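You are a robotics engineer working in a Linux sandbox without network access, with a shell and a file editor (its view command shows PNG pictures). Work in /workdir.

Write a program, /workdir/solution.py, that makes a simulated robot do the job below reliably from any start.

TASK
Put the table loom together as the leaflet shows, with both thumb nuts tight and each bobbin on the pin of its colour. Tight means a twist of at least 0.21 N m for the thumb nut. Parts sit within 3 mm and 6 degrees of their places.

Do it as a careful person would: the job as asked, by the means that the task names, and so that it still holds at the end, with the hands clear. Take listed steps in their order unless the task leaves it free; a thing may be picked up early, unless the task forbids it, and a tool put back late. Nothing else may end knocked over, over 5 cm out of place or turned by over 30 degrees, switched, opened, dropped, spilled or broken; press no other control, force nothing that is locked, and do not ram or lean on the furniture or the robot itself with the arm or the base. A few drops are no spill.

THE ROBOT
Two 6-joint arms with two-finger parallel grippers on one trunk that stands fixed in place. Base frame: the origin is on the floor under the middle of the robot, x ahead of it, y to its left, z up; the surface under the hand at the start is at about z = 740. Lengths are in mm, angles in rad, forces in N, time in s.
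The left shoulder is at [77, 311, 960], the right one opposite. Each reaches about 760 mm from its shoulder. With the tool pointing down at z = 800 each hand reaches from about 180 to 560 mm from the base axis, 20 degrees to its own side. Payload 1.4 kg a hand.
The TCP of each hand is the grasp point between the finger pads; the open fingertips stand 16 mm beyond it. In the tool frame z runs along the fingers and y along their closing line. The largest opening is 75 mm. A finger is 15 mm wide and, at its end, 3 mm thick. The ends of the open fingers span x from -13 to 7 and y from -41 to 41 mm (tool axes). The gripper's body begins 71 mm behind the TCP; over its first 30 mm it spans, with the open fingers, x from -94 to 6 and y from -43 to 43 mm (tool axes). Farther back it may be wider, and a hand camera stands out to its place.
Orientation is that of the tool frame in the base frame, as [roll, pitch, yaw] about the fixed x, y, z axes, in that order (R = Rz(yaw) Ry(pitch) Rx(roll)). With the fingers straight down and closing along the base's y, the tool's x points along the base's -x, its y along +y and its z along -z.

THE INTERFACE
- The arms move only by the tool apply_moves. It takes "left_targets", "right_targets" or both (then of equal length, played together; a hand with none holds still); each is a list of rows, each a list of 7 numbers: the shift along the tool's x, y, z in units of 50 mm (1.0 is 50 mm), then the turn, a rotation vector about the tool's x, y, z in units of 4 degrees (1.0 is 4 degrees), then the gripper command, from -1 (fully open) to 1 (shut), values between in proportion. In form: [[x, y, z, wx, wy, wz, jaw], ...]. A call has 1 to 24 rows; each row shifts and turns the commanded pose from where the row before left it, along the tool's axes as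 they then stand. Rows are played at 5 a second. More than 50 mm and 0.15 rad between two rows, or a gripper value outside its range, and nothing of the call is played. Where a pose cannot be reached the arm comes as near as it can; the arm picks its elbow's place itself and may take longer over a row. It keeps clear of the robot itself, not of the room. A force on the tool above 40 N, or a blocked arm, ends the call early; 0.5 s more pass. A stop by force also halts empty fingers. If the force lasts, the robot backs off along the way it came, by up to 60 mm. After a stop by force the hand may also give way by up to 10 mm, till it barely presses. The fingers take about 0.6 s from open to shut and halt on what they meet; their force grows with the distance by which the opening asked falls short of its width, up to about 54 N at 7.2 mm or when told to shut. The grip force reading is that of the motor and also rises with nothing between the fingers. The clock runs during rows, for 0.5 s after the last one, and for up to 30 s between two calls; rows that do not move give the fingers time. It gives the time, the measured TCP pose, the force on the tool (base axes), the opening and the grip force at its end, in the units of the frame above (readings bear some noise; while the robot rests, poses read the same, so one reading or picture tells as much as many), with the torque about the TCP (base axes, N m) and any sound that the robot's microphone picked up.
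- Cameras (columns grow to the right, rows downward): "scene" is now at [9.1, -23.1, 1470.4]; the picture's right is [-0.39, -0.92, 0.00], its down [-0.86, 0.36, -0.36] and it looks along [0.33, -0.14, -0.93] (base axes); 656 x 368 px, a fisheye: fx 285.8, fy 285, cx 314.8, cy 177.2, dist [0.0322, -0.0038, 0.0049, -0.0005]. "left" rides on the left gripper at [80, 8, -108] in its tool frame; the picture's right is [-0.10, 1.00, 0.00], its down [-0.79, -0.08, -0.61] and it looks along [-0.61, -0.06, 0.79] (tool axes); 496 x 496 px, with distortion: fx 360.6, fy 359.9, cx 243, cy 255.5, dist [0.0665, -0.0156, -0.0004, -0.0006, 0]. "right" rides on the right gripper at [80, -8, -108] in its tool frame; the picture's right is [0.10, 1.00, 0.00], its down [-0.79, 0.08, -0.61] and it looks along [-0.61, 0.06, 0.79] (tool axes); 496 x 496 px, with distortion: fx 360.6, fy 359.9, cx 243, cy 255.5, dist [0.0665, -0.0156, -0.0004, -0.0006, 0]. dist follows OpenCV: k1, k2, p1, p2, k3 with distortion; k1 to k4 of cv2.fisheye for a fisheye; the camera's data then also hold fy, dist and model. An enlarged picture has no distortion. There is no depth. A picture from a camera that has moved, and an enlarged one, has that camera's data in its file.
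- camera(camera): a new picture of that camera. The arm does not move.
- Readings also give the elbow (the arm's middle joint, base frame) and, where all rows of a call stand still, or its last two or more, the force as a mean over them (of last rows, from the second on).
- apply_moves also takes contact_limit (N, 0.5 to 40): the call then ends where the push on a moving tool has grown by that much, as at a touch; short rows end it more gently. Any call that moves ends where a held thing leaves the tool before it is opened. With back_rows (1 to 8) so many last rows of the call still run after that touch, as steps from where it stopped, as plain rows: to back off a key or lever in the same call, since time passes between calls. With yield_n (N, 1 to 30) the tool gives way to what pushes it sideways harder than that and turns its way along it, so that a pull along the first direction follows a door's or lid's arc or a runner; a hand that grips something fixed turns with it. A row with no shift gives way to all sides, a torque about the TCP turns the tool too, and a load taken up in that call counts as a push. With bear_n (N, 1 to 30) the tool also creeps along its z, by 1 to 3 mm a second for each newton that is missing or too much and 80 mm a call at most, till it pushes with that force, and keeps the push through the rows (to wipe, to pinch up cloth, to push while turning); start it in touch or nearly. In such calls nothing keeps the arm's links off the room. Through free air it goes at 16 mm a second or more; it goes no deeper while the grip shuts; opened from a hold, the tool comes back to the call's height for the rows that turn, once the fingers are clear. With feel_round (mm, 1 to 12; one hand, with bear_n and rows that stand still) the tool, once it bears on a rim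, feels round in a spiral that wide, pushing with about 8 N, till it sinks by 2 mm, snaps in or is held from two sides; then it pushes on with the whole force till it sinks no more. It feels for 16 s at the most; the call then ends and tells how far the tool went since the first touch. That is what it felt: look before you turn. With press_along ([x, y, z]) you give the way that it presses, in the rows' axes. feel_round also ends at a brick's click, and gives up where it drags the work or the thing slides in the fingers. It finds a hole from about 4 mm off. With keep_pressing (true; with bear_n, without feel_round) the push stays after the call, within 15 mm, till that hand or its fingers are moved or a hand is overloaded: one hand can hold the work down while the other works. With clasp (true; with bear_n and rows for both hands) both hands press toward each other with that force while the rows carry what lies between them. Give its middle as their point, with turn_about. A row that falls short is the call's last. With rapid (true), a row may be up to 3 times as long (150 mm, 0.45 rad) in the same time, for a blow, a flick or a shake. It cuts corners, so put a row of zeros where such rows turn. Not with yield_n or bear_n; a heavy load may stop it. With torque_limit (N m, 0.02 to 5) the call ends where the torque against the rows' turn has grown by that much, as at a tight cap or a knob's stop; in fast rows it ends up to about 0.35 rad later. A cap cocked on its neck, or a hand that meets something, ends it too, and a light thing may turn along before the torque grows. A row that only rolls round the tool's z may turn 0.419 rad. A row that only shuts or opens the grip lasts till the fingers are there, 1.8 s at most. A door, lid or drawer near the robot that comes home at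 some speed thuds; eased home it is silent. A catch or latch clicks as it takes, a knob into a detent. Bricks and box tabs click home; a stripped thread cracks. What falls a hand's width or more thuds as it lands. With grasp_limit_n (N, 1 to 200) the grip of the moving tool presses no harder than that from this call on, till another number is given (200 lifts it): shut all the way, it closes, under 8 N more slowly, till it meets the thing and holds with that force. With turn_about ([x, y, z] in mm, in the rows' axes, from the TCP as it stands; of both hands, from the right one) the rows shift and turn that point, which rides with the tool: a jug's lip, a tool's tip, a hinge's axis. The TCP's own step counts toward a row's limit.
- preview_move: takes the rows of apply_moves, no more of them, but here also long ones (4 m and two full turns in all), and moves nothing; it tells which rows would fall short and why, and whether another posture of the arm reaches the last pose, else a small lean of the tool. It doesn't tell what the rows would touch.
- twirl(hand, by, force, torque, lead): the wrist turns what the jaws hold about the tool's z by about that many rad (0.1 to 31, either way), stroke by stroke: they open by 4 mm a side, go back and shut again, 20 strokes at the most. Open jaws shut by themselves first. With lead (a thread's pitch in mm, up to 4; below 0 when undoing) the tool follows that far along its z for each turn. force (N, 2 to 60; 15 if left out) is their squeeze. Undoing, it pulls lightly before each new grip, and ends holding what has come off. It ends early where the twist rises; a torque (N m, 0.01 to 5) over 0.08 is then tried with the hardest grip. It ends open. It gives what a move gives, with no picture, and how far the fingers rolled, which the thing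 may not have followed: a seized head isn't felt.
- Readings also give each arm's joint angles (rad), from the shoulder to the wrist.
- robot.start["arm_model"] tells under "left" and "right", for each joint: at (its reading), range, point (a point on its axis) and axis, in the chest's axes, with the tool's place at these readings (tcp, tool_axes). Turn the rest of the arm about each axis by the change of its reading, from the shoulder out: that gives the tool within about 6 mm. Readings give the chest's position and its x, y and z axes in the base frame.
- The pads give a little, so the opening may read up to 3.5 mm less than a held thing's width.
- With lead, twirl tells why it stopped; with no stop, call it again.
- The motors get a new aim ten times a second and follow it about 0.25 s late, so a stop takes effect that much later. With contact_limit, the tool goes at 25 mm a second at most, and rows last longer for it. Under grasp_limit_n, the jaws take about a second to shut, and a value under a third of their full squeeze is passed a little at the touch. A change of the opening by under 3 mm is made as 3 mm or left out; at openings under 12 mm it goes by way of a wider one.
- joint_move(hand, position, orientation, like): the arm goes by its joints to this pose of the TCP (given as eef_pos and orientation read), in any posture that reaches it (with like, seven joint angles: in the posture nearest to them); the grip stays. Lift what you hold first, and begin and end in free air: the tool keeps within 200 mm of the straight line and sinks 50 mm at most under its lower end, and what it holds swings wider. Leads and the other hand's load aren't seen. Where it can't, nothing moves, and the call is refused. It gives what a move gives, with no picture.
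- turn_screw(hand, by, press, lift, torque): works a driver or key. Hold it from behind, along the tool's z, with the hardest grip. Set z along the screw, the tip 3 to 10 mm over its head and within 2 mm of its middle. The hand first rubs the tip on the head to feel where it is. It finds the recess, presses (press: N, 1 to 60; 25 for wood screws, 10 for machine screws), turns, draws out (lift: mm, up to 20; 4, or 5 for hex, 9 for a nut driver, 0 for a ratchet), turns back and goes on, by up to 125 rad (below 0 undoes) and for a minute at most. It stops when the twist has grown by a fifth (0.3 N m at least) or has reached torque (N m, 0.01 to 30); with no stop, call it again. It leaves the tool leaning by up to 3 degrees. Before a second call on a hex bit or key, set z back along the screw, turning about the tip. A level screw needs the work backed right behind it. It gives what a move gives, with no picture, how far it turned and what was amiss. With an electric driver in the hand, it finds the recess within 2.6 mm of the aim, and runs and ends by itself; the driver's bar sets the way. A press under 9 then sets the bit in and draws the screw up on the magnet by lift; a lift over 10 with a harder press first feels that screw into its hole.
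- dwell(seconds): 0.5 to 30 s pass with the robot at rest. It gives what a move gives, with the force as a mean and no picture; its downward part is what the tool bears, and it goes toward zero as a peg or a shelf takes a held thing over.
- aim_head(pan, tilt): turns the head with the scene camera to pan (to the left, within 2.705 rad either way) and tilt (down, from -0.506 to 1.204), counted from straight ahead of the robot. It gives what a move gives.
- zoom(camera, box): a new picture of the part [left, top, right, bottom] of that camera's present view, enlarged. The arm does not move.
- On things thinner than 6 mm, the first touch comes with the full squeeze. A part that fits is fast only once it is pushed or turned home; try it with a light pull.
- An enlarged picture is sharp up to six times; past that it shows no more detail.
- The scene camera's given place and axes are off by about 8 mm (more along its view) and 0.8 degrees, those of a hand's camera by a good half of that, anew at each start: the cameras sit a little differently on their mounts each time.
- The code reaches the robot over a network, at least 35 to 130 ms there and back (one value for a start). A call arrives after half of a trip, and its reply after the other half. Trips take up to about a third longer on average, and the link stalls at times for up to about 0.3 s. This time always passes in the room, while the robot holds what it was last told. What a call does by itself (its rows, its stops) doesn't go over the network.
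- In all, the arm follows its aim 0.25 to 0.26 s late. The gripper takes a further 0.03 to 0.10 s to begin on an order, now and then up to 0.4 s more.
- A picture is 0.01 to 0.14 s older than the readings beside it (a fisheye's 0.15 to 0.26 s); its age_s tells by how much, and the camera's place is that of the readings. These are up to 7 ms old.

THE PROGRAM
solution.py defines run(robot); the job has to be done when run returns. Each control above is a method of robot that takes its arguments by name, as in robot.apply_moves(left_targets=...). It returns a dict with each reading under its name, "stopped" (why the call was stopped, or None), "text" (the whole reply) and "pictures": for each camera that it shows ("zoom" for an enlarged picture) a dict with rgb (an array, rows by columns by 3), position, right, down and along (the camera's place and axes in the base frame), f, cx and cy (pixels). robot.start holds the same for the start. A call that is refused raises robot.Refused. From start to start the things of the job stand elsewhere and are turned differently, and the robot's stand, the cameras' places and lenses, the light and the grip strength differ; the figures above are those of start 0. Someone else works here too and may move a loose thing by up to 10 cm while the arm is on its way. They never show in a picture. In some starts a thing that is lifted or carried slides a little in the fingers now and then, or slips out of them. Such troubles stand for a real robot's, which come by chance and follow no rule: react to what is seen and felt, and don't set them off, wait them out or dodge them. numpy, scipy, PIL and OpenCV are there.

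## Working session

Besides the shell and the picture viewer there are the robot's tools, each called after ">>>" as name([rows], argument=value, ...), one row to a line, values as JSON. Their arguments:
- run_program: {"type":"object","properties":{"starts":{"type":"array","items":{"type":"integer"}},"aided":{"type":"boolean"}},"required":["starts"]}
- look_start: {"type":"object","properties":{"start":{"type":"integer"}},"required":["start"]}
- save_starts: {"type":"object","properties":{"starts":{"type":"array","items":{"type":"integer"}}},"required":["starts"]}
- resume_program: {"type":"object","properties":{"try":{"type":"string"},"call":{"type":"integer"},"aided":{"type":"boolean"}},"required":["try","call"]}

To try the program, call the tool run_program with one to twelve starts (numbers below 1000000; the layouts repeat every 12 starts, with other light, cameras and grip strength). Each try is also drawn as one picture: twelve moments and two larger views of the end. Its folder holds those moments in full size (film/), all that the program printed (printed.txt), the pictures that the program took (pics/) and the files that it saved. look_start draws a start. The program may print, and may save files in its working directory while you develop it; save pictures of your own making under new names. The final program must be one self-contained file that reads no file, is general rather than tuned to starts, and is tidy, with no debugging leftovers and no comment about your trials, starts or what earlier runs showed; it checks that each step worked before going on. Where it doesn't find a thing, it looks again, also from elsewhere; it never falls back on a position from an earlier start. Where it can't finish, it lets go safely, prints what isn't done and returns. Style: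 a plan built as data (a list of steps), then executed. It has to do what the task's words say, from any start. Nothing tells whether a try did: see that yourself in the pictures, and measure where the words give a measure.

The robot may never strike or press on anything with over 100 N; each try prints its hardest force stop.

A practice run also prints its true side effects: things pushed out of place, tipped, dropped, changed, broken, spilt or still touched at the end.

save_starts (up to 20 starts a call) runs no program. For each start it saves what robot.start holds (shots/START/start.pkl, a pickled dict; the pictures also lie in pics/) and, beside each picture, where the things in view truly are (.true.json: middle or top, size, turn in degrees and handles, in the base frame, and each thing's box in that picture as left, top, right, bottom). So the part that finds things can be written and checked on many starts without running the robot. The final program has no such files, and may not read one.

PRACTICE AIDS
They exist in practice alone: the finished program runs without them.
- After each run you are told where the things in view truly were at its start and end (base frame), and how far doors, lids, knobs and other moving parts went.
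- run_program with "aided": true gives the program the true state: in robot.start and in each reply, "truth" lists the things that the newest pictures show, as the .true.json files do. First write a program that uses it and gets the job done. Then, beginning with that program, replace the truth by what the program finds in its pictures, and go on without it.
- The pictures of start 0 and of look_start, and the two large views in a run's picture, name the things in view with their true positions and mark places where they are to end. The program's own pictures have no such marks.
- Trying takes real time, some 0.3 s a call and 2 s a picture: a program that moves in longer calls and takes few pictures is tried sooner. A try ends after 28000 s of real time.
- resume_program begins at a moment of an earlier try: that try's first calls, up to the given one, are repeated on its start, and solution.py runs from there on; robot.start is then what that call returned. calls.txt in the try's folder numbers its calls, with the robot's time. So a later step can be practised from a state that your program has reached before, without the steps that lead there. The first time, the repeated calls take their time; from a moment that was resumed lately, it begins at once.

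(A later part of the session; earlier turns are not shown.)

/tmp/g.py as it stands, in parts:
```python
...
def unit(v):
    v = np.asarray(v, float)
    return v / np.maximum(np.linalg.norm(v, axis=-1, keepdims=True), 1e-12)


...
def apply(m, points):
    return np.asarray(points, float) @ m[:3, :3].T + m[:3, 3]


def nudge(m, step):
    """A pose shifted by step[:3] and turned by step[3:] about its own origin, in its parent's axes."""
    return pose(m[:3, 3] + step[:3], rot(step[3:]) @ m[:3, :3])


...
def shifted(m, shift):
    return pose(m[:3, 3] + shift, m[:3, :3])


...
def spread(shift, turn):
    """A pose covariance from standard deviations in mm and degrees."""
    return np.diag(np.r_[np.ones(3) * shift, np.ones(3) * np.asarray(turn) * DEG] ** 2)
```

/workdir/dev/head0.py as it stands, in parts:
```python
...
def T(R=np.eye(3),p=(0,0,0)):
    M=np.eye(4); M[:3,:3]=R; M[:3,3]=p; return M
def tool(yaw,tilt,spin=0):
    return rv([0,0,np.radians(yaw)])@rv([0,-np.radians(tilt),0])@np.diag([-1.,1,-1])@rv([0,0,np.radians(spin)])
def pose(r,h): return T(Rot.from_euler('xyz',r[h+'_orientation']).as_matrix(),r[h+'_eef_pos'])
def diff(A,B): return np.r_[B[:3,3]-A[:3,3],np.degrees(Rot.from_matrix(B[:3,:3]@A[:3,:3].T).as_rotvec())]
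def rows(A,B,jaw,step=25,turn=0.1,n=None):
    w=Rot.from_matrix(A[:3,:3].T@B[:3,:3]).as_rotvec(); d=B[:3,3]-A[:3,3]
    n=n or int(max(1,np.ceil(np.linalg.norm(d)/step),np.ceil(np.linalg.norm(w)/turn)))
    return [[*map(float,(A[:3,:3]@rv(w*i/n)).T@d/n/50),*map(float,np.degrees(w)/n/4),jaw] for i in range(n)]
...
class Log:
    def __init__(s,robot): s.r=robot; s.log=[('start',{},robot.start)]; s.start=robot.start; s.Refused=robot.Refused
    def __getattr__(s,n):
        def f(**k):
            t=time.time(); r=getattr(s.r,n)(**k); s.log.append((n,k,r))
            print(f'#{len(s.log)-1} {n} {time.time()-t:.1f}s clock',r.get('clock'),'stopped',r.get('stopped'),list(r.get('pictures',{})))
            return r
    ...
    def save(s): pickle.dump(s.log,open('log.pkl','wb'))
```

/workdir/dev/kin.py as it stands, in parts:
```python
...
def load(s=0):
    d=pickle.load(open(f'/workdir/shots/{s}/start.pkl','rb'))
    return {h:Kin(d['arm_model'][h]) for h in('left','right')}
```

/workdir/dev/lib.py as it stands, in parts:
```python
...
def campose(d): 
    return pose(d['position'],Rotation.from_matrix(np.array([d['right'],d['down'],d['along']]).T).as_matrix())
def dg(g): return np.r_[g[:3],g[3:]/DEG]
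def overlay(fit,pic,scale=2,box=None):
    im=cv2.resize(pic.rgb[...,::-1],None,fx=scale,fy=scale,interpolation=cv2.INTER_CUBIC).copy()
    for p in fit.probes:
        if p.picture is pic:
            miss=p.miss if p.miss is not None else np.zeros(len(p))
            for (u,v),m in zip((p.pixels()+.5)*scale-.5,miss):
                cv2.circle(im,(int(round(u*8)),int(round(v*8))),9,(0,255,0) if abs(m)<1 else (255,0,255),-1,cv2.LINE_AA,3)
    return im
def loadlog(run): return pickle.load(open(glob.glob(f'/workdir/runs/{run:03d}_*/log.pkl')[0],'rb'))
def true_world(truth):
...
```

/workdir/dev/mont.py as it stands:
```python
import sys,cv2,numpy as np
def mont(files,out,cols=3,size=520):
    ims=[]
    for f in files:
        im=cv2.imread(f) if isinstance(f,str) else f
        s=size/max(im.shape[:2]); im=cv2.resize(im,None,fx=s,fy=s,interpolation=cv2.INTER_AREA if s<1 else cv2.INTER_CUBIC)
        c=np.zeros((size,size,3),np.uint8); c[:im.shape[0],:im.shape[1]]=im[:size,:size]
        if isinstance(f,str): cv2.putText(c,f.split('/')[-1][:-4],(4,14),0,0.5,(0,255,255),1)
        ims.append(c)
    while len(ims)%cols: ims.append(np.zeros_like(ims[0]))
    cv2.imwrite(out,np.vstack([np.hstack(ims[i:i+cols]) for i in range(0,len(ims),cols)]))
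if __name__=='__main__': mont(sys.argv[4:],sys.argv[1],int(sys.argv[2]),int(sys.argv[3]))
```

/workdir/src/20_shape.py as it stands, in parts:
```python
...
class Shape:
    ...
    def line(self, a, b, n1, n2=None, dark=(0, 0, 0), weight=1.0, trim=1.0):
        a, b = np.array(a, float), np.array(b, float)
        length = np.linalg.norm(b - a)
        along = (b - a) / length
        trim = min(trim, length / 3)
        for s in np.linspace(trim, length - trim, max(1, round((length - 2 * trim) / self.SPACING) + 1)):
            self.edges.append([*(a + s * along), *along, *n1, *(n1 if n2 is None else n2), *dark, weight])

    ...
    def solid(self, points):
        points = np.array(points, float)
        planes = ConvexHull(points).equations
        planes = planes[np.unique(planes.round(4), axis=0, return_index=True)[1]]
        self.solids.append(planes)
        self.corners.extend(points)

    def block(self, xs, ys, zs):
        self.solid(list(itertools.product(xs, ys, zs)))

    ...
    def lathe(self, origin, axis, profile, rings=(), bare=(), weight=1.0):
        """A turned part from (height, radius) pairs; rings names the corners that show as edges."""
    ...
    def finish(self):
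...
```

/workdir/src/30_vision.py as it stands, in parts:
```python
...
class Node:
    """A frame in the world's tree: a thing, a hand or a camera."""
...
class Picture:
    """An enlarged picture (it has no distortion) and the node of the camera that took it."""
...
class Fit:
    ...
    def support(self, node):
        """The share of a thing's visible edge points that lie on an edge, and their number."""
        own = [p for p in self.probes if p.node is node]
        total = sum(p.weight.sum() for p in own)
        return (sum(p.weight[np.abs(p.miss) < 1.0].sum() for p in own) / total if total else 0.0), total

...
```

```bash
cd /workdir
sed -i "s/            print(f'#{len(s.log)-1}.*/            s.f.write(f'#{len(s.log)-1} {n} {time.time()-t:.1f}s clock {r.get(\"clock\")} stopped {r.get(\"stopped\")}\\\\n')/; s/s.r=robot; /s.r=robot; s.f=open('trace.txt','w',buffering=1); /" dev/head0.py; cat dev/head0.py > solution.py; cat >> solution.py <<'E'
def run(robot):
    R=Log(robot)
    try: go(R)
    finally: R.save()
def go(R):
    r=R.aim_head(pan=0.0,tilt=0.95)
    cmd={h:pose(r,h) for h in('left','right')}
    def mv(h,G,jaw=-1,step=40,n=None,**k):
        rw=rows(cmd[h],G,jaw,step,0.14,n)
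        for i in range(0,len(rw),24): r=R.apply_moves(**{h+'_targets':rw[i:i+24]},**k)
        cmd[h]=G; R.log[-1][1]['cmd']=G
        R.f.write(f"   off {diff(G,pose(r,h))} F {r[h+'_force']} w {r[h+'_width']} {r[h+'_finger_force']}\n"); return r
    def shot(h,box=(0,0,496,496)): return R.zoom(camera=h,box=list(box))
    # close-ups of the right tray
    mv('right',T(tool(0,25),(420,-290,900)))
    mv('right',T(tool(0,25),(450,-290,800))); shot('right',(130,20,370,260))
    mv('right',T(tool(0,25),(450,-290,900)))
    mv('right',T(tool(-90,25),(490,-330,900)))
    mv('right',T(tool(-90,25),(490,-330,860))); shot('right',(130,60,370,300))
    mv('right',T(tool(0,25),(560,-290,900)))
    mv('right',T(tool(0,15),(580,-280,850))); shot('right',(130,20,470,360))
    mv('right',T(tool(0,25),(450,-290,950)))
    # the left gripper from the side
    mv('left',T(tool(0,0),(380,150,900)))
    mv('left',T(tool(0,0),(380,40,860)))
    mv('right',T(tool(80,55),(400,-130,930))); shot('right')
    for jaw in (-1,0,1):
        mv('left',cmd['left'],jaw,n=5); shot('left')
    shot('right')
    mv('left',T(tool(-70,0),(380,40,860)),-1); shot('right')
    mv('left',T(tool(70,0),(380,40,860)),-1); shot('right')
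    mv('right',T(tool(0,25),(400,-290,950)))
    # close-ups of the left tray from low down
    mv('left',T(tool(0,40),(380,250,900)))
    mv('left',T(tool(0,45),(430,250,810))); shot('left',(100,60,400,360))
    mv('left',T(tool(20,45),(430,110,810))); shot('left',(100,60,400,360))
    # stiffness against the table
    mv('left',T(tool(0,20),(400,110,900)),1)
    for z in (780,765,760,755,750,745,740,735,730):
        r=mv('left',T(tool(0,20),(400,110,z)),1,step=10)
        if r['left_force'][2]>20: break
    for dy in (2,4,6,9,12,16,20): mv('left',T(tool(0,20),(400,110+dy,z)),1)
    r=mv('left',T(tool(0,20),(400,110,800)),1)
    r=mv('left',T(tool(0,20),(400,110,730)),1,step=4,contact_limit=4); print(r['text'][:400])
    for i in range(2):
        r=R.apply_moves(left_targets=[[0,0,0,0,0,0,1]]); print(r['left_eef_pos'],r['left_force'])
    r=R.apply_moves(left_targets=[[0,0,-.4,0,0,0,1]]); print(r['left_eef_pos'],r['left_force'])
E

```

```text
(no output)
```

>>> run_program(starts=[0])

```text
start 0: the program ran to its end; ended at 67 s after 55 calls; force stops 0; side effects: none; picture: runs/006_start0/film.png
truly, at the start (base frame, mm): loom side middle [560.0, 295.0, 797.0], turned -90.0 degrees; top rail middle [560.0, 195.0, 750.0], turned -90.0 degrees; loom side middle [560.0, 245.0, 797.0], turned -90.0 degrees; top rail middle [560.0, 145.0, 750.0], turned -90.0 degrees; kilim roller middle [585.0, -322.0, 760.0], turned -91.0 degrees; warp roller middle [648.0, -323.0, 760.0], turned -91.0 degrees; slatted heddle middle [560.0, 95.0, 803.0], turned 0.0 degrees; weaving comb middle [483.0, -411.0, 790.0], turned -1.0 degrees; red bobbin middle [519.0, -353.0, 766.0], turned -91.0 degrees; blue bobbin middle [521.0, -229.0, 766.0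], turned -91.0 degrees; yellow bobbin middle [520.0, -291.0, 766.0], turned -91.0 degrees; thumb nut middle [458.0, -261.0, 751.0], turned 89.0 degrees; thumb nut middle [458.0, -326.0, 751.0], turned 89.0 degrees; red yarn tray middle [554.0, -322.0, 747.0], turned -91.0 degrees; yellow t-shirt middle [635.0, 434.0, 775.0], its own corners (two of the hem, then the upper outer ends) [[656.0, 344.0, 754.0], [669.0, 429.0, 742.0], [707.0, 504.0, 741.0], [545.0, 395.0, 744.0]], the middle of its top edge [594.0, 520.0, 744.0], 22% lying open; orange napkin middle [619.0, -567.0, 758.0], its own corners [[627.0, -548.0, 741.0], [721.0, -593.0, 741.0], [531.0, -557.0, 780.0], [483.0, -553.0, 741.0]], 22% lying open
truly, at the end (base frame, mm): loom side middle [560.0, 295.0, 797.0], turned -90.0 degrees; top rail middle [560.0, 195.0, 750.0], turned -90.0 degrees; loom side middle [560.0, 245.0, 797.0], turned -90.0 degrees; top rail middle [560.0, 145.0, 750.0], turned -90.0 degrees; kilim roller middle [585.0, -322.0, 760.0], turned -91.0 degrees; warp roller middle [648.0, -323.0, 760.0], turned -91.0 degrees; slatted heddle middle [560.0, 95.0, 803.0], turned 0.0 degrees; weaving comb middle [483.0, -411.0, 790.0], turned -1.0 degrees; red bobbin middle [519.0, -353.0, 766.0], turned -91.0 degrees; blue bobbin middle [521.0, -229.0, 766.0], turned -91.0 degrees; yellow bobbin middle [520.0, -291.0, 766.0], turned -91.0 degrees; thumb nut middle [458.0, -261.0, 751.0], turned 89.0 degrees; thumb nut middle [458.0, -326.0, 751.0], turned 89.0 degrees; red frame tray middle [560.0, 195.0, 747.0], turned -90.0 degrees; loom board middle [585.0, -70.0, 766.0], turned -90.0 degrees; red yarn tray middle [554.0, -322.0, 747.0], turned -91.0 degrees
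clock: 64.4
left_eef_pos: [401.1, 109.1, 754.3]
left_orientation: [-3.135, 0.351, -3.14]
left_force: [-0.5, 0.1, 0.5]
left_torque: [-0.02, 0.01, 0.02]
left_width: 0.0
left_finger_force: 39.7
left_joint angles: [0.529, 0.628, 0.0, 1.963, 0.241, 1.74, 0.503]
left_elbow: [211.0, 212.1, 1174.1]
right_eef_pos: [398.9, -288.4, 951.2]
right_orientation: [3.136, 0.438, -3.136]
right_force: [0.2, 0.0, -0.3
[400.9, 108.8, 754.3] [0.1, 1.1, -0.3]
[400.9, 108.8, 754.3] [-0.4, 0.5, -0.4]
[395.2, 108.7, 770.4] [2.3, -1.3, -1.5]
```

```bash
cd /workdir/runs/006_start0; tail -42 trace.txt | grep -v '^#'; tail -5 trace.txt; ls pics/*zoom.png | wc -l; python3 /workdir/dev/mont.py /tmp/m.png 4 480 pics/*zoom.png
```

```text
   off [-2.2   0.5  -3.6   0.02  0.29  0.1 ] F [-0.8, 0.5, -1.1] w 0.0 39.9
   off [ 0.6  -1.9   3.6  -0.35 -0.4   0.08] F [-0.1, -0.1, -0.7] w 0.0 39.6
   off [ 0.1  -1.6   3.9  -0.3  -0.28  0.1 ] F [-0.4, -0.3, 0.1] w 0.0 40.0
   off [ 0.8  -1.6   3.5  -0.3  -0.28  0.1 ] F [0.4, 0.5, -0.5] w 0.0 40.1
   off [ 0.2  -1.4   3.4  -0.3  -0.28  0.1 ] F [0.5, 0.1, 1.0] w 0.0 40.6
   off [ 0.5  -1.5   4.1  -0.3  -0.28  0.1 ] F [-1.0, 0.4, 2.6] w 0.0 40.1
   off [ 0.2  -2.    8.7  -0.3  -0.34 -0.09] F [-3.1, 1.9, 5.9] w 0.0 40.6
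   off [ 0.3 -2.1 13.7 -0.3 -0.4 -0.2] F [-2.2, 0.7, 8.3] w 0.0 40.2
   off [ 0.7  -1.2  18.3  -0.19 -0.34 -0.16] F [-5.2, 2.0, 12.3] w 0.0 40.3
   off [ 0.6  -1.3  23.   -0.19 -0.28 -0.28] F [-4.8, 2.4, 16.6] w 0.0 40.4
   off [ 0.7  -3.1  23.1  -0.19 -0.28 -0.33] F [-4.4, 0.9, 16.4] w 0.0 39.7
   off [ 0.8  -4.8  23.1  -0.46 -0.22 -0.55] F [-4.0, 1.5, 17.3] w 0.0 39.8
   off [ 0.9  -7.   23.3  -0.95 -0.17 -0.67] F [-5.2, 0.6, 17.4] w 0.0 40.2
   off [ 1.   -9.7  23.2  -1.43 -0.22 -0.73] F [-5.3, -0.3, 17.4] w 0.0 40.1
   off [  1.1  -12.1   23.3   -2.08  -0.17  -0.85] F [-5.4, 0.2, 16.7] w 0.0 39.7
   off [  1.1  -15.7   23.2   -2.94  -0.28  -0.99] F [-5.2, -1.4, 16.8] w 0.0 40.3
   off [  1.   -19.2   23.    -3.74  -0.35  -1.17] F [-4.5, -1.1, 15.6] w 0.0 39.5
   off [-0.1   1.1  -1.2  -0.46  0.12 -0.02] F [-0.6, -0.4, 0.0] w 0.0 40.1
   off [ 1.1  -0.9  24.3  -0.35 -0.11 -0.04] F [-0.5, 0.1, 0.5] w 0.0 39.7
#52 apply_moves 2.4s clock 64.4 stopped stopped in row 15 (left hand): the force on the tool changed by as much as was asked; the commanded pose now lies on the row's line, as far along as the tool got
   off [ 1.1  -0.9  24.3  -0.35 -0.11 -0.04] F [-0.5, 0.1, 0.5] w 0.0 39.7
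#53 apply_moves 0.6s clock 65.2 stopped None
#54 apply_moves 1.5s clock 66.0 stopped None
#55 apply_moves 0.9s clock 66.8 stopped None
12
```

View /tmp/m.png

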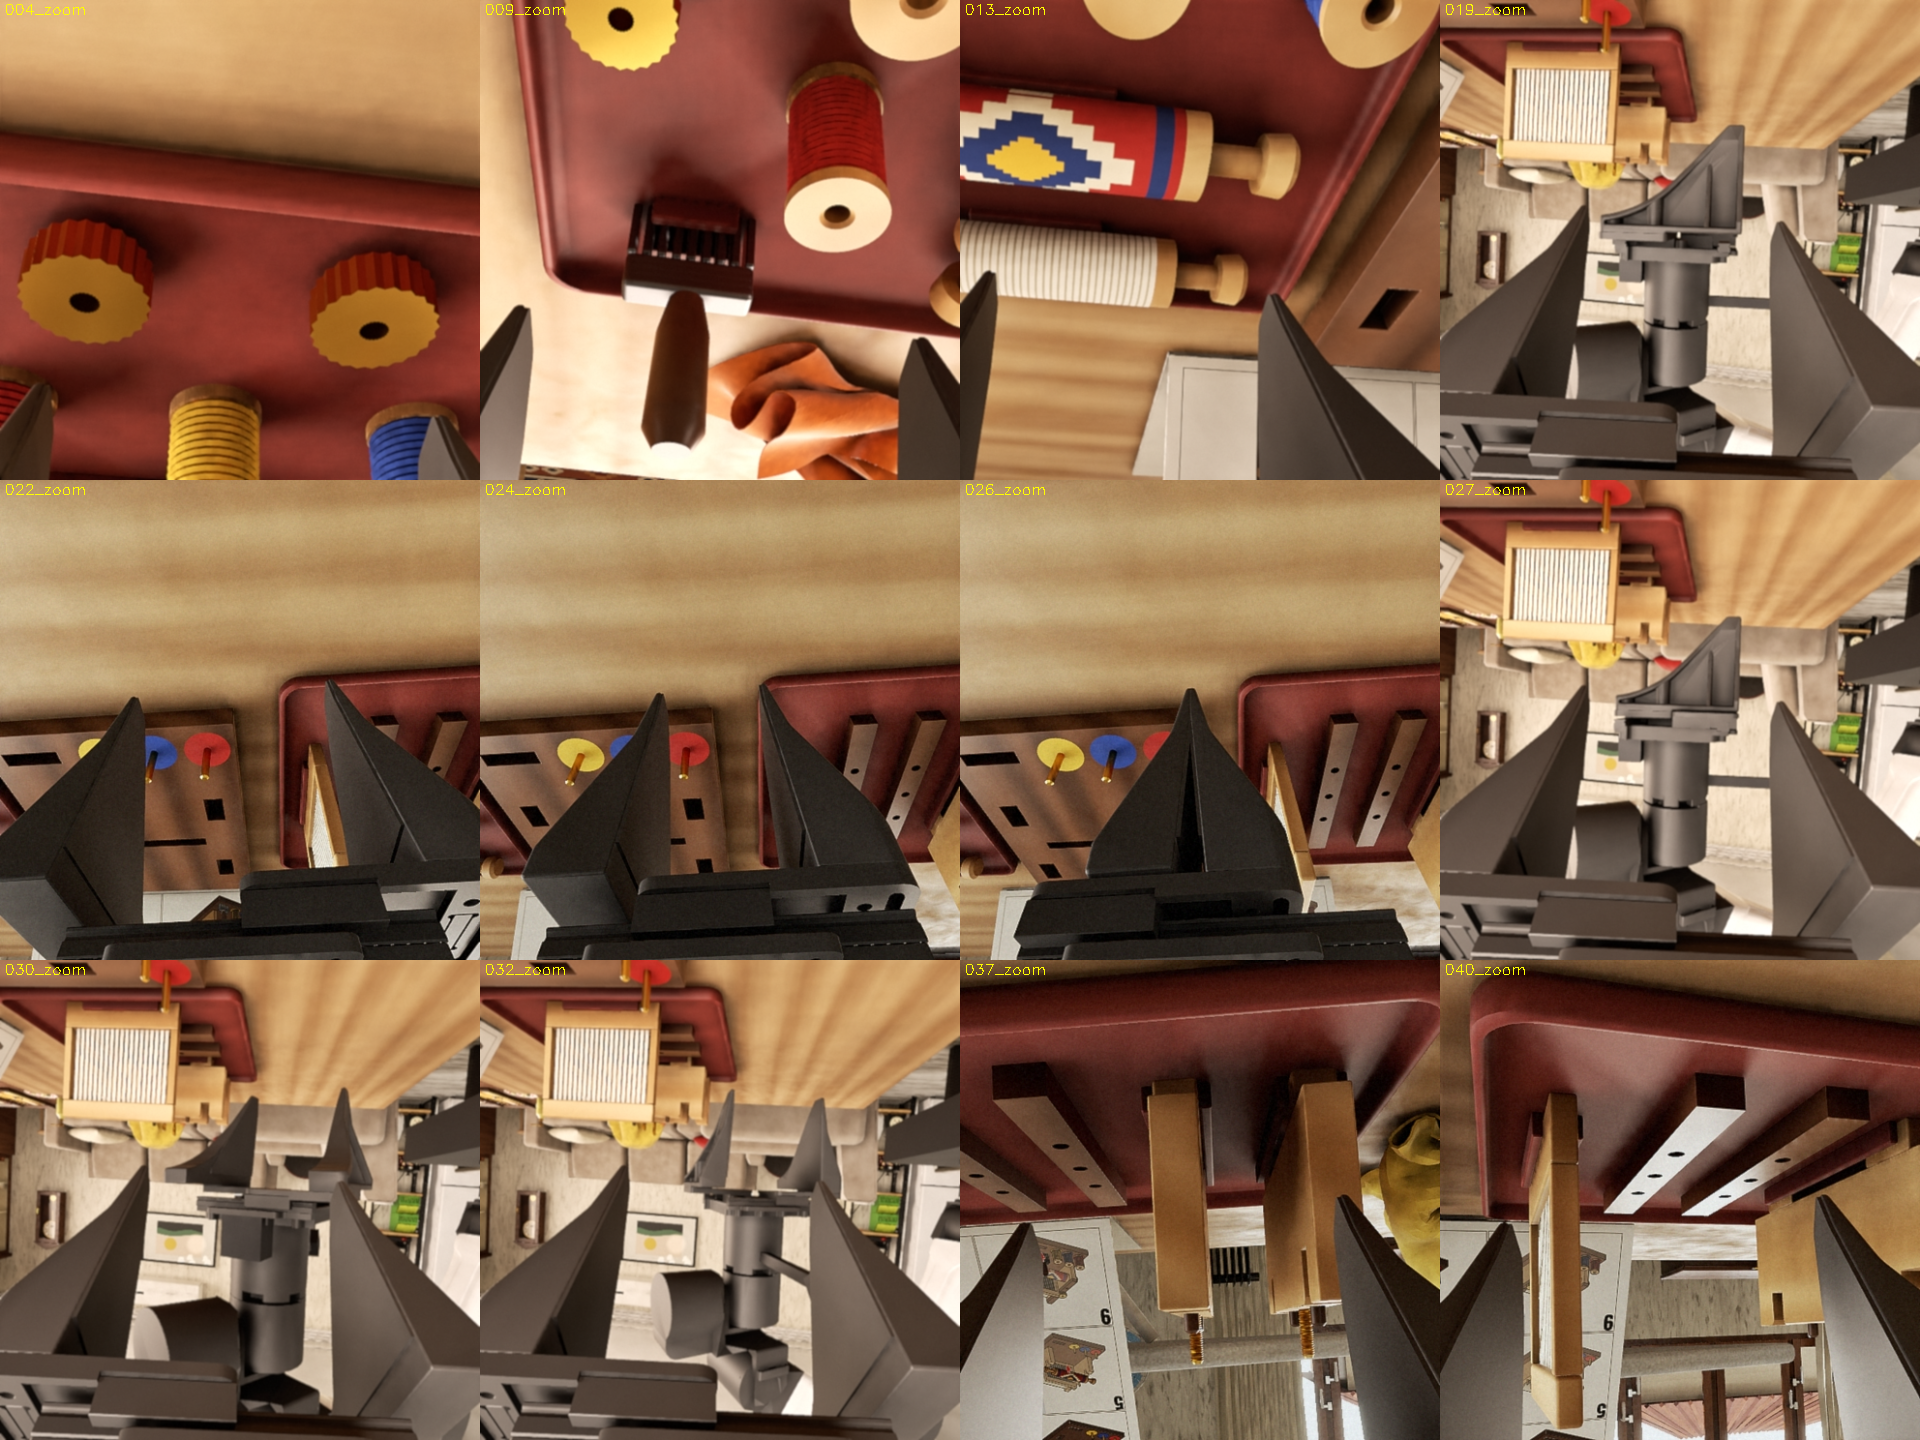

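```bash
cd /workdir/runs/006_start0; python3 - <<'E'
import cv2,numpy as np
def crop(n,x0,y0,x1,y1,s,g=1.0):
    im=cv2.imread(f'pics/{n}_zoom.png')[y0:y1,x0:x1]; im=(255*(im/255.)**g).astype(np.uint8)
    im=cv2.resize(im,None,fx=s,fy=s,interpolation=cv2.INTER_CUBIC)
    for x in range(-(-x0//20)*20,x1,20): cv2.putText(im,str(x),(int((x-x0+.5)*s)-10,12),0,.35,(0,255,255),1); cv2.line(im,(int((x-x0+.5)*s),14),(int((x-x0+.5)*s),22),(0,255,255))
    for y in range(-(-y0//20)*20,y1,20): cv2.putText(im,str(y),(0,int((y-y0+.5)*s)+4),0,.35,(0,255,255),1); cv2.line(im,(24,int((y-y0+.5)*s)),(32,int((y-y0+.5)*s)),(0,255,255))
    return im
a=crop('027',120,120,360,440,3,.7); b=crop('024',20,190,490,490,2,.5); c=crop('026',150,200,330,380,2,.5)
o=np.zeros((960,720+940,3),np.uint8); o[:,:720]=a; o[:600,720:]=b; o[600:,720:1080]=c
cv2.imwrite('/tmp/m.png',o)
E
grep -A1 -E '^#(15|16|17|18|19|20|21|22) ' trace.txt | grep off
```

```text
   off [-0.5  -1.4  -0.3  -0.09  0.14 -0.44] F [-1.8, 0.0, -1.4] w 75.0 0.1
   off [ 0.7   0.8   2.2  -0.61 -0.11 -0.09] F [-0.8, 0.4, 0.2] w 75.0 0.1
   off [ 0.9   1.    2.1  -0.38 -0.17 -0.09] F [-0.1, 0.5, 0.0] w 38.0 0.0
   off [ 1.2   0.4   1.8  -0.21 -0.29 -0.09] F [-0.8, 0.0, -0.8] w 0.0 42.0
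```

View /tmp/m.png

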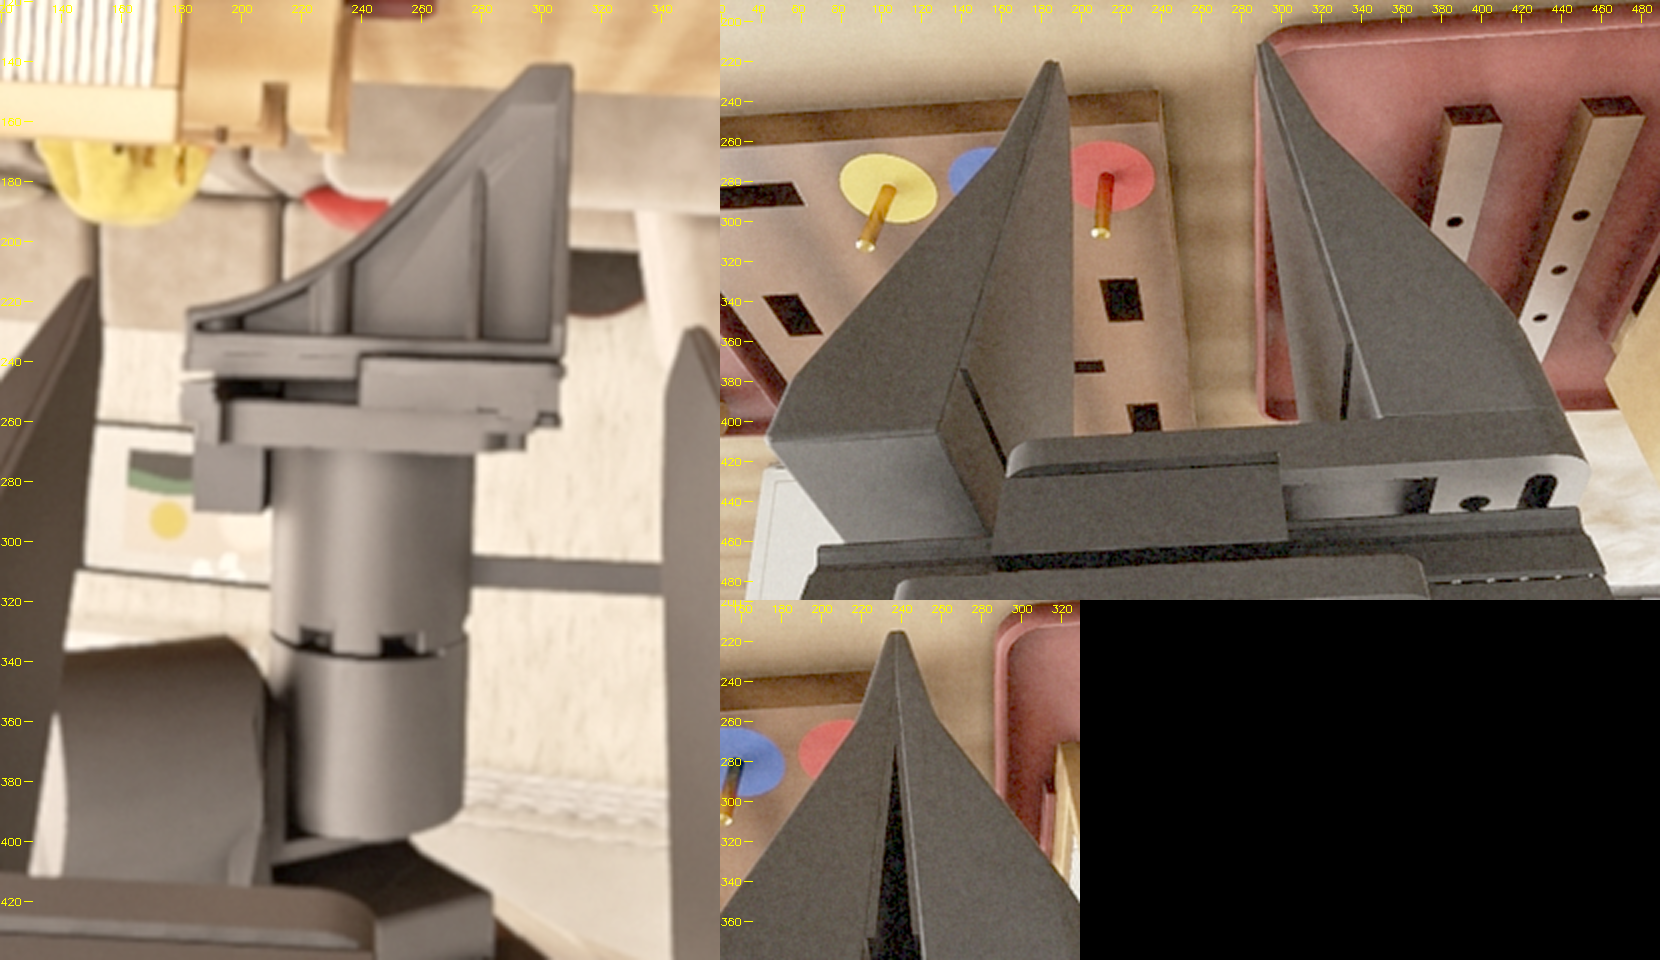

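```bash
cd /workdir; cat > /tmp/b.py <<'E'
exec(open('/workdir/dev/lib.py').read())
L=loadlog(6)
def rd(m,h): return pose(m[h+'_eef_pos'],Rotation.from_euler('xyz',m[h+'_orientation']).as_matrix())
zs=[i for i,(n,k,r) in enumerate(L) if n=='zoom']
for i,pts in ((zs[5],[(182,220),(188,220),(159,268),(57,378),(43,408),(128,404),(141,373),(162,300),(172,262),(194,262),(196,400),(288,212),(293,210),(323,256),(418,350),(443,394),(350,398),(287,260),(307,398)]),(zs[6],[(234,215),(241,215),(219,261),(258,260),(237,272)])):
    d=L[i][2]['pictures']['zoom']; C=inv(rd(L[i-1][2],'left'))@campose(d); print(C[:3].round(4), d['f'],d['cx'],d['cy'])
    for u,v in pts:
        r=C[:3,:3]@[(u-d['cx'])/d['f'],(v-d['cy'])/d['f'],1]; p=C[:3,3]
        w=L[i-1][2]['left_width']/2*np.sign(u-240)
        print((u,v),p+r*(6.5-p[0])/r[0],p+r*(w-p[1])/r[1])
# tip pixels over all saved starts
for h in('left','right'):
  for s in range(12):
    d=pickle.load(open(f'shots/{s}/start.pkl','rb')); p=d['pictures'][h]
    C=inv(rd(d,h))@campose(p)
    g=cv2.cvtColor(p['rgb'],cv2.COLOR_RGB2HSV)
    m=(g[...,1]<70)&(g[...,2]<130); m=cv2.morphologyEx(m.astype(np.uint8),cv2.MORPH_OPEN,np.ones((3,3)))
    o=[]
    for x0,x1 in((125,170),(320,365)):
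        ys,xs=np.nonzero(m[190:260,x0:x1]); 
        if not len(ys): continue
        y=ys.min(); u,v=xs[ys<=y+1].mean()+x0,y+190
        n=cv2.undistortPoints(np.array([[[u,v]]],float),np.array([[p['f'],0,p['cx']],[0,p['fy'],p['cy']],[0,0,1]]),p['dist'])[0,0]
        r=C[:3,:3]@[*n,1]; o.append(C[:3,3]+r*(16-C[2,3])/r[2])
    print(h,s,C[:3,3],p['f'],*o)
E
python3 /tmp/b.py
```

```text
[[  -0.1    -0.79   -0.61   79.59]
 [   1.     -0.08   -0.06    7.86]
 [  -0.     -0.61    0.79 -107.59]] 369.9 242.8 254.7
(182, 220) [  6.5  -22.37  11.35] [ 14.65 -19.    -1.92]
(188, 220) [  6.5  -20.02  10.99] [  9.18 -19.     6.64]
(159, 268) [  6.5  -26.2  -16.58] [ 21.95 -19.   -35.82]
(57, 378) [  6.5  -44.06 -55.6 ] [ 41.77 -19.   -80.69]
(43, 408) [  6.5  -44.16 -63.25] [ 41.85 -19.   -84.7 ]
(128, 404) [  6.5  -24.66 -63.41] [ 19.23 -19.   -71.11]
(141, 373) [  6.5  -23.46 -55.61] [ 16.91 -19.   -63.02]
(162, 300) [  6.5  -22.64 -31.37] [ 15.22 -19.   -40.46]
(172, 262) [  6.5  -22.36 -13.99] [ 14.63 -19.   -24.4 ]
(194, 262) [  6.5  -15.02 -14.88] [ -6.21 -19.     1.24]
(196, 400) [  6.5   -9.51 -63.35] [-33.42 -19.   -39.19]
(288, 212) [ 6.5  17.68 10.68] [-3.3  19.   26.54]
(293, 210) [ 6.5  19.65 11.79] [10.56 19.    5.16]
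(323, 256) [  6.5   25.88 -16.89] [ 34.4   19.   -51.51]
(418, 350) [  6.5   41.22 -53.9 ] [ 55.19  19.   -89.67]
(443, 394) [  6.5   42.16 -65.06] [ 55.86  19.   -93.79]
(350, 398) [  6.5   23.3  -64.84] [ 26.85  19.   -76.74]
(287, 260) [  6.5   14.63 -17.5 ] [-40.67  19.    40.64]
(307, 398) [  6.5   14.41 -64.31] [-44.74  19.   -33.96]
[[  -0.1    -0.79   -0.61   79.68]
 [   1.     -0.08   -0.06    7.79]
 [  -0.     -0.61    0.79 -107.53]] 369.9 242.8 254.7
(234, 215) [ 6.5  -2.69 11.94] [ 25.27   0.   -18.71]
(241, 215) [ 6.5  -0.03 11.51] [ 6.77  0.   11.07]
(219, 261) [  6.5   -7.02 -15.23] [ 41.21   0.   -59.  ]
(258, 260) [  6.5    5.46 -16.25] [-165.32    0.    198.07]
(237, 272) [  6.5   -1.15 -21.32] [ 15.95   0.   -32.45]
left 0 [  79.68    7.63 -107.63] 360.6 [ -9.72 -50.55  16.  ] [ 3.   38.57 16.  ]
left 1 [  80.18    7.59 -107.49] 360.6 [  4.47 -47.42  16.  ] [ 6.47 33.05 16.  ]
left 2 [  79.17    8.18 -107.56] 360.6 [  7.48 -37.98  16.  ] [ 8.15 38.38 16.  ]
left 3 [  79.19    7.2  -107.57] 360.6 [  5.97 -36.41  16.  ] [ 5.49 46.08 16.  ]
left 4 [  79.66    7.31 -107.92] 360.6 [ 10.03 -35.51  16.  ] [11.14 39.37 16.  ]
left 5 [  79.99    7.84 -107.55] 360.6 [  5.45 -38.48  16.  ] [ 6.39 45.92 16.  ]
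left 6 [  80.12    7.42 -107.75] 360.6 [ 10.44 -34.12  16.  ] [10.13 41.5  16.  ]
left 7 [  79.46    8.14 -107.67] 360.6 [  0.48 -34.85  16.  ] [ 1.  42.3 16. ]
left 8 [  80.02    8.38 -107.68] 360.6 [ -4.6  -46.11  16.  ] [-2.45 35.92 16.  ]
left 9 [  79.59    7.51 -107.7 ] 360.6 [  0.4  -40.58  16.  ] [-0.23 44.21 16.  ]
left 10 [  80.13    8.11 -107.55] 360.6 [  4.27 -39.5   16.  ] [ 5.22 37.78 16.  ]
left 11 [  80.01    8.26 -107.77] 360.6 [  4.81 -41.82  16.  ] [ 3.77 36.55 16.  ]
right 0 [  79.57   -7.98 -107.37] 360.6 [-1.61 43.69 16.  ]
right 1 [  79.46   -7.59 -107.01] 360.6 [  4.61 -35.52  16.  ] [ 5.37 42.32 16.  ]
right 2 [  79.7    -8.   -106.81] 360.6 [  4.74 -40.89  16.  ] [ 4.5  38.36 16.  ]
right 3 [  80.08   -7.88 -106.97] 360.6 [  5.05 -40.52  16.  ] [ 6.93 36.36 16.  ]
right 4 [  80.31   -7.7  -106.64] 360.6 [  3.55 -38.56  16.  ] [ 3.35 40.67 16.  ]
right 5 [  79.96   -7.63 -106.98] 360.6 [  4.95 -36.12  16.  ] [ 5.11 41.09 16.  ]
right 6 [  80.16   -7.84 -107.05] 360.6 [  4.23 -38.92  16.  ] [ 4.47 40.34 16.  ]
right 7 [  79.77   -8.19 -106.73] 360.6 [  4.54 -38.93  16.  ] [ 4.17 37.76 16.  ]
right 8 [  79.42   -7.59 -106.87] 360.6 [  9.49 -41.43  16.  ] [10.02 40.24 16.  ]
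right 9 [  79.98   -7.78 -106.96] 360.6 [  8.61 -41.98  16.  ] [ 9.65 36.77 16.  ]
right 10 [  79.36   -7.88 -106.8 ] 360.6 [  1.08 -39.12  16.  ] [ 1.19 39.93 16.  ]
right 11 [  79.69   -7.68 -106.81] 360.6 [  0.31 -44.25  16.  ] [ 0.23 32.36 16.  ]
```

```bash
cd /workdir
python3 - <<'E'
import pickle
for s in (0,3,7):
    d=pickle.load(open(f'/workdir/shots/{s}/start.pkl','rb'))
    for c,p in d['pictures'].items(): print(s,c,p['f'],p['fy'],p['cx'],p['cy'],p['dist'])
E
cat > src/40_kinematics.py <<'E'


# ---------------------------------------------------------------------------
# The arm's geometry
# ---------------------------------------------------------------------------

JOINTS = [0, 1, 3, 4, 5, 6]
FINGER_EDGE, FINGER_TIP = 6.5, 13.0


def finger_shape(side):
    """A finger, with its pad in the plane y = 0."""
    s = Shape()
    tip, knee, heel, foot = ((FINGER_EDGE, side * y, z) for y, z in ((2.3, 12), (6.6, -16), (23.5, -55), (24.2, -64)))
    pad_tip, pad_heel = (-4.5, 0, 12.5), (-38, side * 2.5, -27)
    s.line(tip, knee, EX, dark=-side * EY)
    s.line(knee, heel, EX, dark=-side * EY)
    s.line(pad_tip, pad_heel, -side * EY, dark=EX, weight=0.5)
    s.line((FINGER_EDGE, 0, 12.5), (FINGER_EDGE, side * 2.3, 12.2), EX, dark=-EZ, weight=3, trim=0.7)
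    s.solid([tip, knee, (FINGER_EDGE, 0, 12.5), pad_tip, (-4.5, side * 2.3, 12), (FINGER_EDGE, 0, -16),
             (-29, 0, -16), (-29, side * 6.6, -16)])
    s.solid([knee, heel, foot, (FINGER_EDGE, side * 2.5, -16), (FINGER_EDGE, side * 3, -64), (-29, side * 2, -16),
             (-29, side * 6.6, -16), (-75, side * 3, -64), (-75, side * 24, -64)])
    return s.finish()


def palm_shape():
    s = Shape()
    s.block((-94, 6), (-46, 46), (-88, -64))
    s.lathe((-44, 0, 0), EZ, [(-200, 30), (-88, 30)], bare=(0,))
    s.block((-20, 75), (-6, 6), (-124, -116))
    s.block((78, 104), (-20, 20), (-134, -110))
    return s.finish()


def finger_points():
    """Points on the surface of the finger on the +y side, with its pad in the plane y = 0."""
    points = []
    for z, far, inner, outer in ((FINGER_TIP, -5, 0, 2.3), (8, -9, 0, 3), (3, -13, 0, 3.8), (-3, -18, 0, 4.7),
                                 (-9, -23, 0, 5.5), (-16, -29, 2, 6.6), (-24, -36, 2.5, 10), (-32, -46, 2.7, 13.5),
                                 (-41, -60, 3, 17.5), (-50, -94, 3, 21.5), (-63, -94, 4, 24)):
        for x in np.linspace(far, FINGER_EDGE, 2 + int((FINGER_EDGE - far) // 9)):
            points += [(x, inner, z), (x, outer, z)]
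    return np.array(points)


def palm_balls(side):
    """Balls (centre and radius) that cover the gripper's body, the camera and its stalk."""
    balls = [(x, y, -76, 12) for x in np.linspace(-84, -4, 6) for y in np.linspace(-46, 46, 7)
             if x in (-84, -4) or abs(y) == 46 or y == 0]
    balls += [(-44, 0, z, 31) for z in (-110, -135, -160, -185)]
    balls += [(x, side * 8 * (x + 44) / 134, -120, 7) for x in range(-10, 80, 9)]
    balls += [(88, side * 8, -118, 19)]
    return np.array(balls, float)


class Linkage:
    """One arm as its motors read it: a turret, three joints in one plane, a sideways wrist and a roll."""

    def __init__(self, model, chest):
        self.rest = np.array(model['at'])[JOINTS]
        self.limits = np.array(model['range'])[JOINTS]
        self.points = apply(chest, np.array(model['point'])[JOINTS])
        self.axes = unit(np.array(model['axis'])[JOINTS] @ chest[:3, :3].T)
        self.tool = chest @ pose(model['tcp'], Rotation.from_matrix(np.array(model['tool_axes']).T).as_matrix())
        p, a = self.points, self.axes
        wrist = p[4] + a[4] * ((p[5] - p[4]) @ a[4])
        self.wrist = apply(inv(self.tool), wrist)
        out = unit(np.cross(a[1], EZ))
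        self.shoulder = np.array([(p[1] - p[0]) @ out, p[1][2]])
        links = np.array([p[2] - p[1], p[3] - p[2], wrist - p[3]])
        self.lengths = np.hypot(links @ out, links[:, 2])
        self.senses = np.sign([a[0][2], 1, 1, 1, a[4] @ out, a[5] @ self.tool[:3, 2]])
        self.zero = self.rest - self.angles(self.tool[None])[0][0] * self.senses

    def forward(self, q, stretch=(0, 0, 0)):
        """The tool's pose, the joints' places and their axes."""
        m, points, axes = np.eye(4), [], []
        for i, (p, a) in enumerate(zip(self.points, self.axes)):
            if 2 <= i <= 4:
                m = shifted(m, stretch[i - 2] * unit(apply(m, p) - points[-1]))
            points.append(apply(m, p))
            axes.append(m[:3, :3] @ a)
            r = rot(a * (q[i] - self.rest[i]))
            m = m @ pose(p - r @ p, r)
        return m @ self.tool, np.array(points), np.array(axes)

    def angles(self, tools):
        """For many tool poses: geometric joint angles, reach to spare, and balls that cover the arm."""
        x, z = tools[:, :3, 0], tools[:, :3, 2]
        wrist = tools[:, :3, 3] + tools[:, :3, :3] @ self.wrist
        out = unit((wrist - self.points[0]) * (1, 1, 0))
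        normal = np.cross(EZ, out)
        sideways = (z * normal).sum(1)
        link = unit(z - sideways[:, None] * normal)
        hinge = np.cross(link, normal)
        upper, fore, short = self.lengths
        end = wrist - short * link
        u, v = ((end - self.points[0]) * out).sum(1) - self.shoulder[0], self.shoulder[1] - end[:, 2]
        span = np.hypot(u, v)
        bend = np.arccos(np.clip((span ** 2 - upper ** 2 - fore ** 2) / (2 * upper * fore), -1, 1))
        dip = np.arctan2(v, u) - np.arctan2(fore * np.sin(bend), upper + fore * np.cos(bend))
        pitch = np.arctan2(-link[:, 2], (link * out).sum(1))
        angles = np.stack([np.arctan2(out[:, 1], out[:, 0]), dip, bend, pitch - dip - bend,
                           np.arcsin(np.clip(sideways, -1, 1)),
                           np.arctan2((np.cross(-hinge, x) * z).sum(1), (-hinge * x).sum(1))], 1)
        back = -np.cos(dip + bend)[:, None] * out + np.sin(dip + bend)[:, None] * EZ
        balls = [(wrist + 50 * hinge, 38), (end, 45)] + [(end + d * back, 40) for d in (50, 100, 150, 200, 250)]
        return angles, upper + fore - span, np.stack([np.c_[c, np.full(len(c), r)] for c, r in balls], 1)

    def inverse(self, tools):
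        """For many tool poses: joint angles, reach to spare, room to the joints' ends, and the arm's balls."""
        angles, spare, balls = self.angles(tools)
        q = self.zero + angles * self.senses
        return q, spare, np.minimum(q - self.limits[:, 0], self.limits[:, 1] - q).min(1), balls

    def solve(self, tool):
        """Joint angles that give a pose exactly."""
        aim = tool
        for _ in range(3):
            q = self.inverse(aim[None])[0][0]
            aim = nudge(aim, gap(self.forward(q)[0], tool))
        return q
E
cat > /tmp/b.py <<'E'
exec(open('/workdir/dev/lib.py').read())
d=pickle.load(open('shots/0/start.pkl','rb'))
for h in('left','right'):
    K=Linkage(d['arm_model'][h],pose((0,0,960)))
    print(K.wrist,K.lengths,K.shoulder,K.senses,K.zero)
    for q in ([0.3,1.0,0.8,0.4,1.2,0.5],[-.4,.7,1.5,1.1,2.5,-1.5]):
        M=K.forward(np.array(q))[0]; print(K.inverse(M[None])[0]-q,(K.solve(M)-q)*1e3)
# finger fit on start pictures
def undist(p):
    Km=np.array([[p['f'],0,p['cx']],[0,p['fy'],p['cy']],[0,0,1]]); Kn=Km.copy(); Kn[1,1]=p['f']
    return dict(rgb=cv2.undistort(p['rgb'],Km,p['dist'],None,Kn),f=p['f'],cx=p['cx'],cy=p['cy'])
def rd(m,h): return pose(m[h+'_eef_pos'],Rotation.from_euler('xyz',m[h+'_orientation']).as_matrix())
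FS={s:finger_shape(s) for s in(-1,1)}
ims=[]
for h in('left','right'):
  E=[]
  for s in range(12):
    d=pickle.load(open(f'shots/{s}/start.pkl','rb')); p=d['pictures'][h]
    C=inv(rd(d,h))@campose(p); cam=Node('c',C,cov=spread(3.5,.4))
    F=[Node('f',pose((0,k*37.5,0)),FS[k]) for k in(-1,1)]
    pic=Picture(undist(p),cam); f=Fit([pic],F,[cam],[]).run()
    E.append(dg(gap(C,cam.local))); print(h,s,E[-1],'%.2f %.2f'%(f.support(F[0])[0],f.support(F[1])[0]))
    if s<2: ims.append(overlay(f,pic,3)[550:1300,100:1400])
  print(np.mean(E,0),np.std(E,0))
cv2.imwrite('/tmp/m.png',np.vstack([ims[1],ims[3]]))
E
python3 /tmp/b.py
```

```text
0 scene 285.8 285.0 314.8 177.2 [ 0.0322 -0.0038  0.0049 -0.0005]
0 right 360.6 359.9 243.0 255.5 [ 0.0665 -0.0156 -0.0004 -0.0006  0.    ]
0 left 360.6 359.9 243.0 255.5 [ 0.0665 -0.0156 -0.0004 -0.0006  0.    ]
3 scene 285.8 285.0 314.8 177.2 [ 0.0322 -0.0038  0.0049 -0.0005]
3 right 360.6 359.9 243.0 255.5 [ 0.0665 -0.0156 -0.0004 -0.0006  0.    ]
3 left 360.6 359.9 243.0 255.5 [ 0.0665 -0.0156 -0.0004 -0.0006  0.    ]
7 scene 285.8 285.0 314.8 177.2 [ 0.0322 -0.0038  0.0049 -0.0005]
7 right 360.6 359.9 243.0 255.5 [ 0.0665 -0.0156 -0.0004 -0.0006  0.    ]
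7 left 360.6 359.9 243.0 255.5 [ 0.0665 -0.0156 -0.0004 -0.0006  0.    ]
[ -43.99    0.08 -166.34] [263.96 252.23  73.93] [ 19.98 960.  ] [-1.  1.  1.  1.  1. -1.] [ 0.    1.57  0.24 -0.24  1.57  0.  ]
[[ 0. -0.  0. -0. -0.  0.]] [-0. -0.  0. -0. -0. -0.]
[[ 0.  0. -0. -0.  0.  0.]] [ 0. -0.  0.  0. -0.  0.]
[ -44.05   -0.07 -166.36] [263.98 252.28  74.01] [ 20. 960.] [ 1.  1.  1.  1. -1.  1.] [ 0.    1.57  0.24 -0.24  1.57  0.  ]
[[ 0.  0. -0.  0. -0.  0.]] [ 0.  0. -0.  0.  0. -0.]
[[ 0. -0.  0. -0.  0. -0.]] [-0. -0.  0. -0.  0. -0.]
left 0 [ 0.92  1.05 -3.47 -0.22 -0.11  0.09] 0.78 0.77
left 1 [-2.05  6.48 -1.46 -0.15 -0.35 -0.12] 0.65 0.75
left 2 [-1.27  0.08 -5.31  0.22  0.05 -0.14] 0.72 0.75
left 3 [-3.64 -4.19  1.59  0.12 -0.31  0.11] 0.85 0.72
left 4 [-2.7  -1.96 -7.48 -0.01  0.09 -0.02] 0.63 0.74
left 5 [-4.   -3.68  0.41  0.02 -0.42  0.08] 0.79 0.73
left 6 [-3.09 -2.91 -6.82  0.18  0.05  0.08] 0.78 0.77
left 7 [ 4.36 -3.04 -3.84  0.21  0.36 -0.05] 0.82 0.84
left 8 [ 6.22  3.76 -4.16 -0.06 -0.   -0.04] 0.72 0.75
left 9 [-0.31 -1.61  3.76  0.33 -0.2  -0.09] 0.82 0.80
left 10 [ 1.18  0.28 -7.03 -0.24 -0.08  0.13] 0.79 0.70
left 11 [ 1.12  3.22 -4.73  0.2  -0.19 -0.15] 0.76 0.79
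[-0.27 -0.21 -3.21  0.05 -0.09 -0.01] [3.06 3.19 3.44 0.18 0.21 0.1 ]
right 0 [ 2.36 -2.89 -1.13  0.1  -0.27  0.02] 0.82 0.76
right 1 [ 0.81 -4.17 -5.54 -0.37 -0.22  0.3 ] 0.80 0.78
right 2 [-1.01  1.33 -0.76  0.07 -0.05 -0.07] 0.84 0.65
right 3 [ 0.15  1.29 -7.07  0.14 -0.15 -0.37] 0.67 0.84
right 4 [ 1.09 -1.12 -3.41 -0.13 -0.27  0.09] 0.81 0.75
right 5 [ 1.25 -2.97 -5.92 -0.19 -0.24  0.17] 0.78 0.81
right 6 [ 0.36 -0.66 -2.6   0.2  -0.35 -0.12] 0.80 0.77
right 7 [ 2.51  0.04 -6.72 -0.14 -0.15  0.03] 0.78 0.73
right 8 [-5.78  0.56 -5.29  0.26 -0.34 -0.21] 0.82 0.71
right 9 [-3.88  1.52 -3.57 -0.26 -0.39  0.08] 0.77 0.82
right 10 [ 1.96 -0.09 -1.05  0.2   0.18 -0.1 ] 0.82 0.84
right 11 [ 3.82  4.97 -3.33  0.18  0.32 -0.23] 0.83 0.63
[ 0.3  -0.18 -3.87  0.01 -0.16 -0.03] [2.62 2.36 2.14 0.2  0.21 0.18]
```

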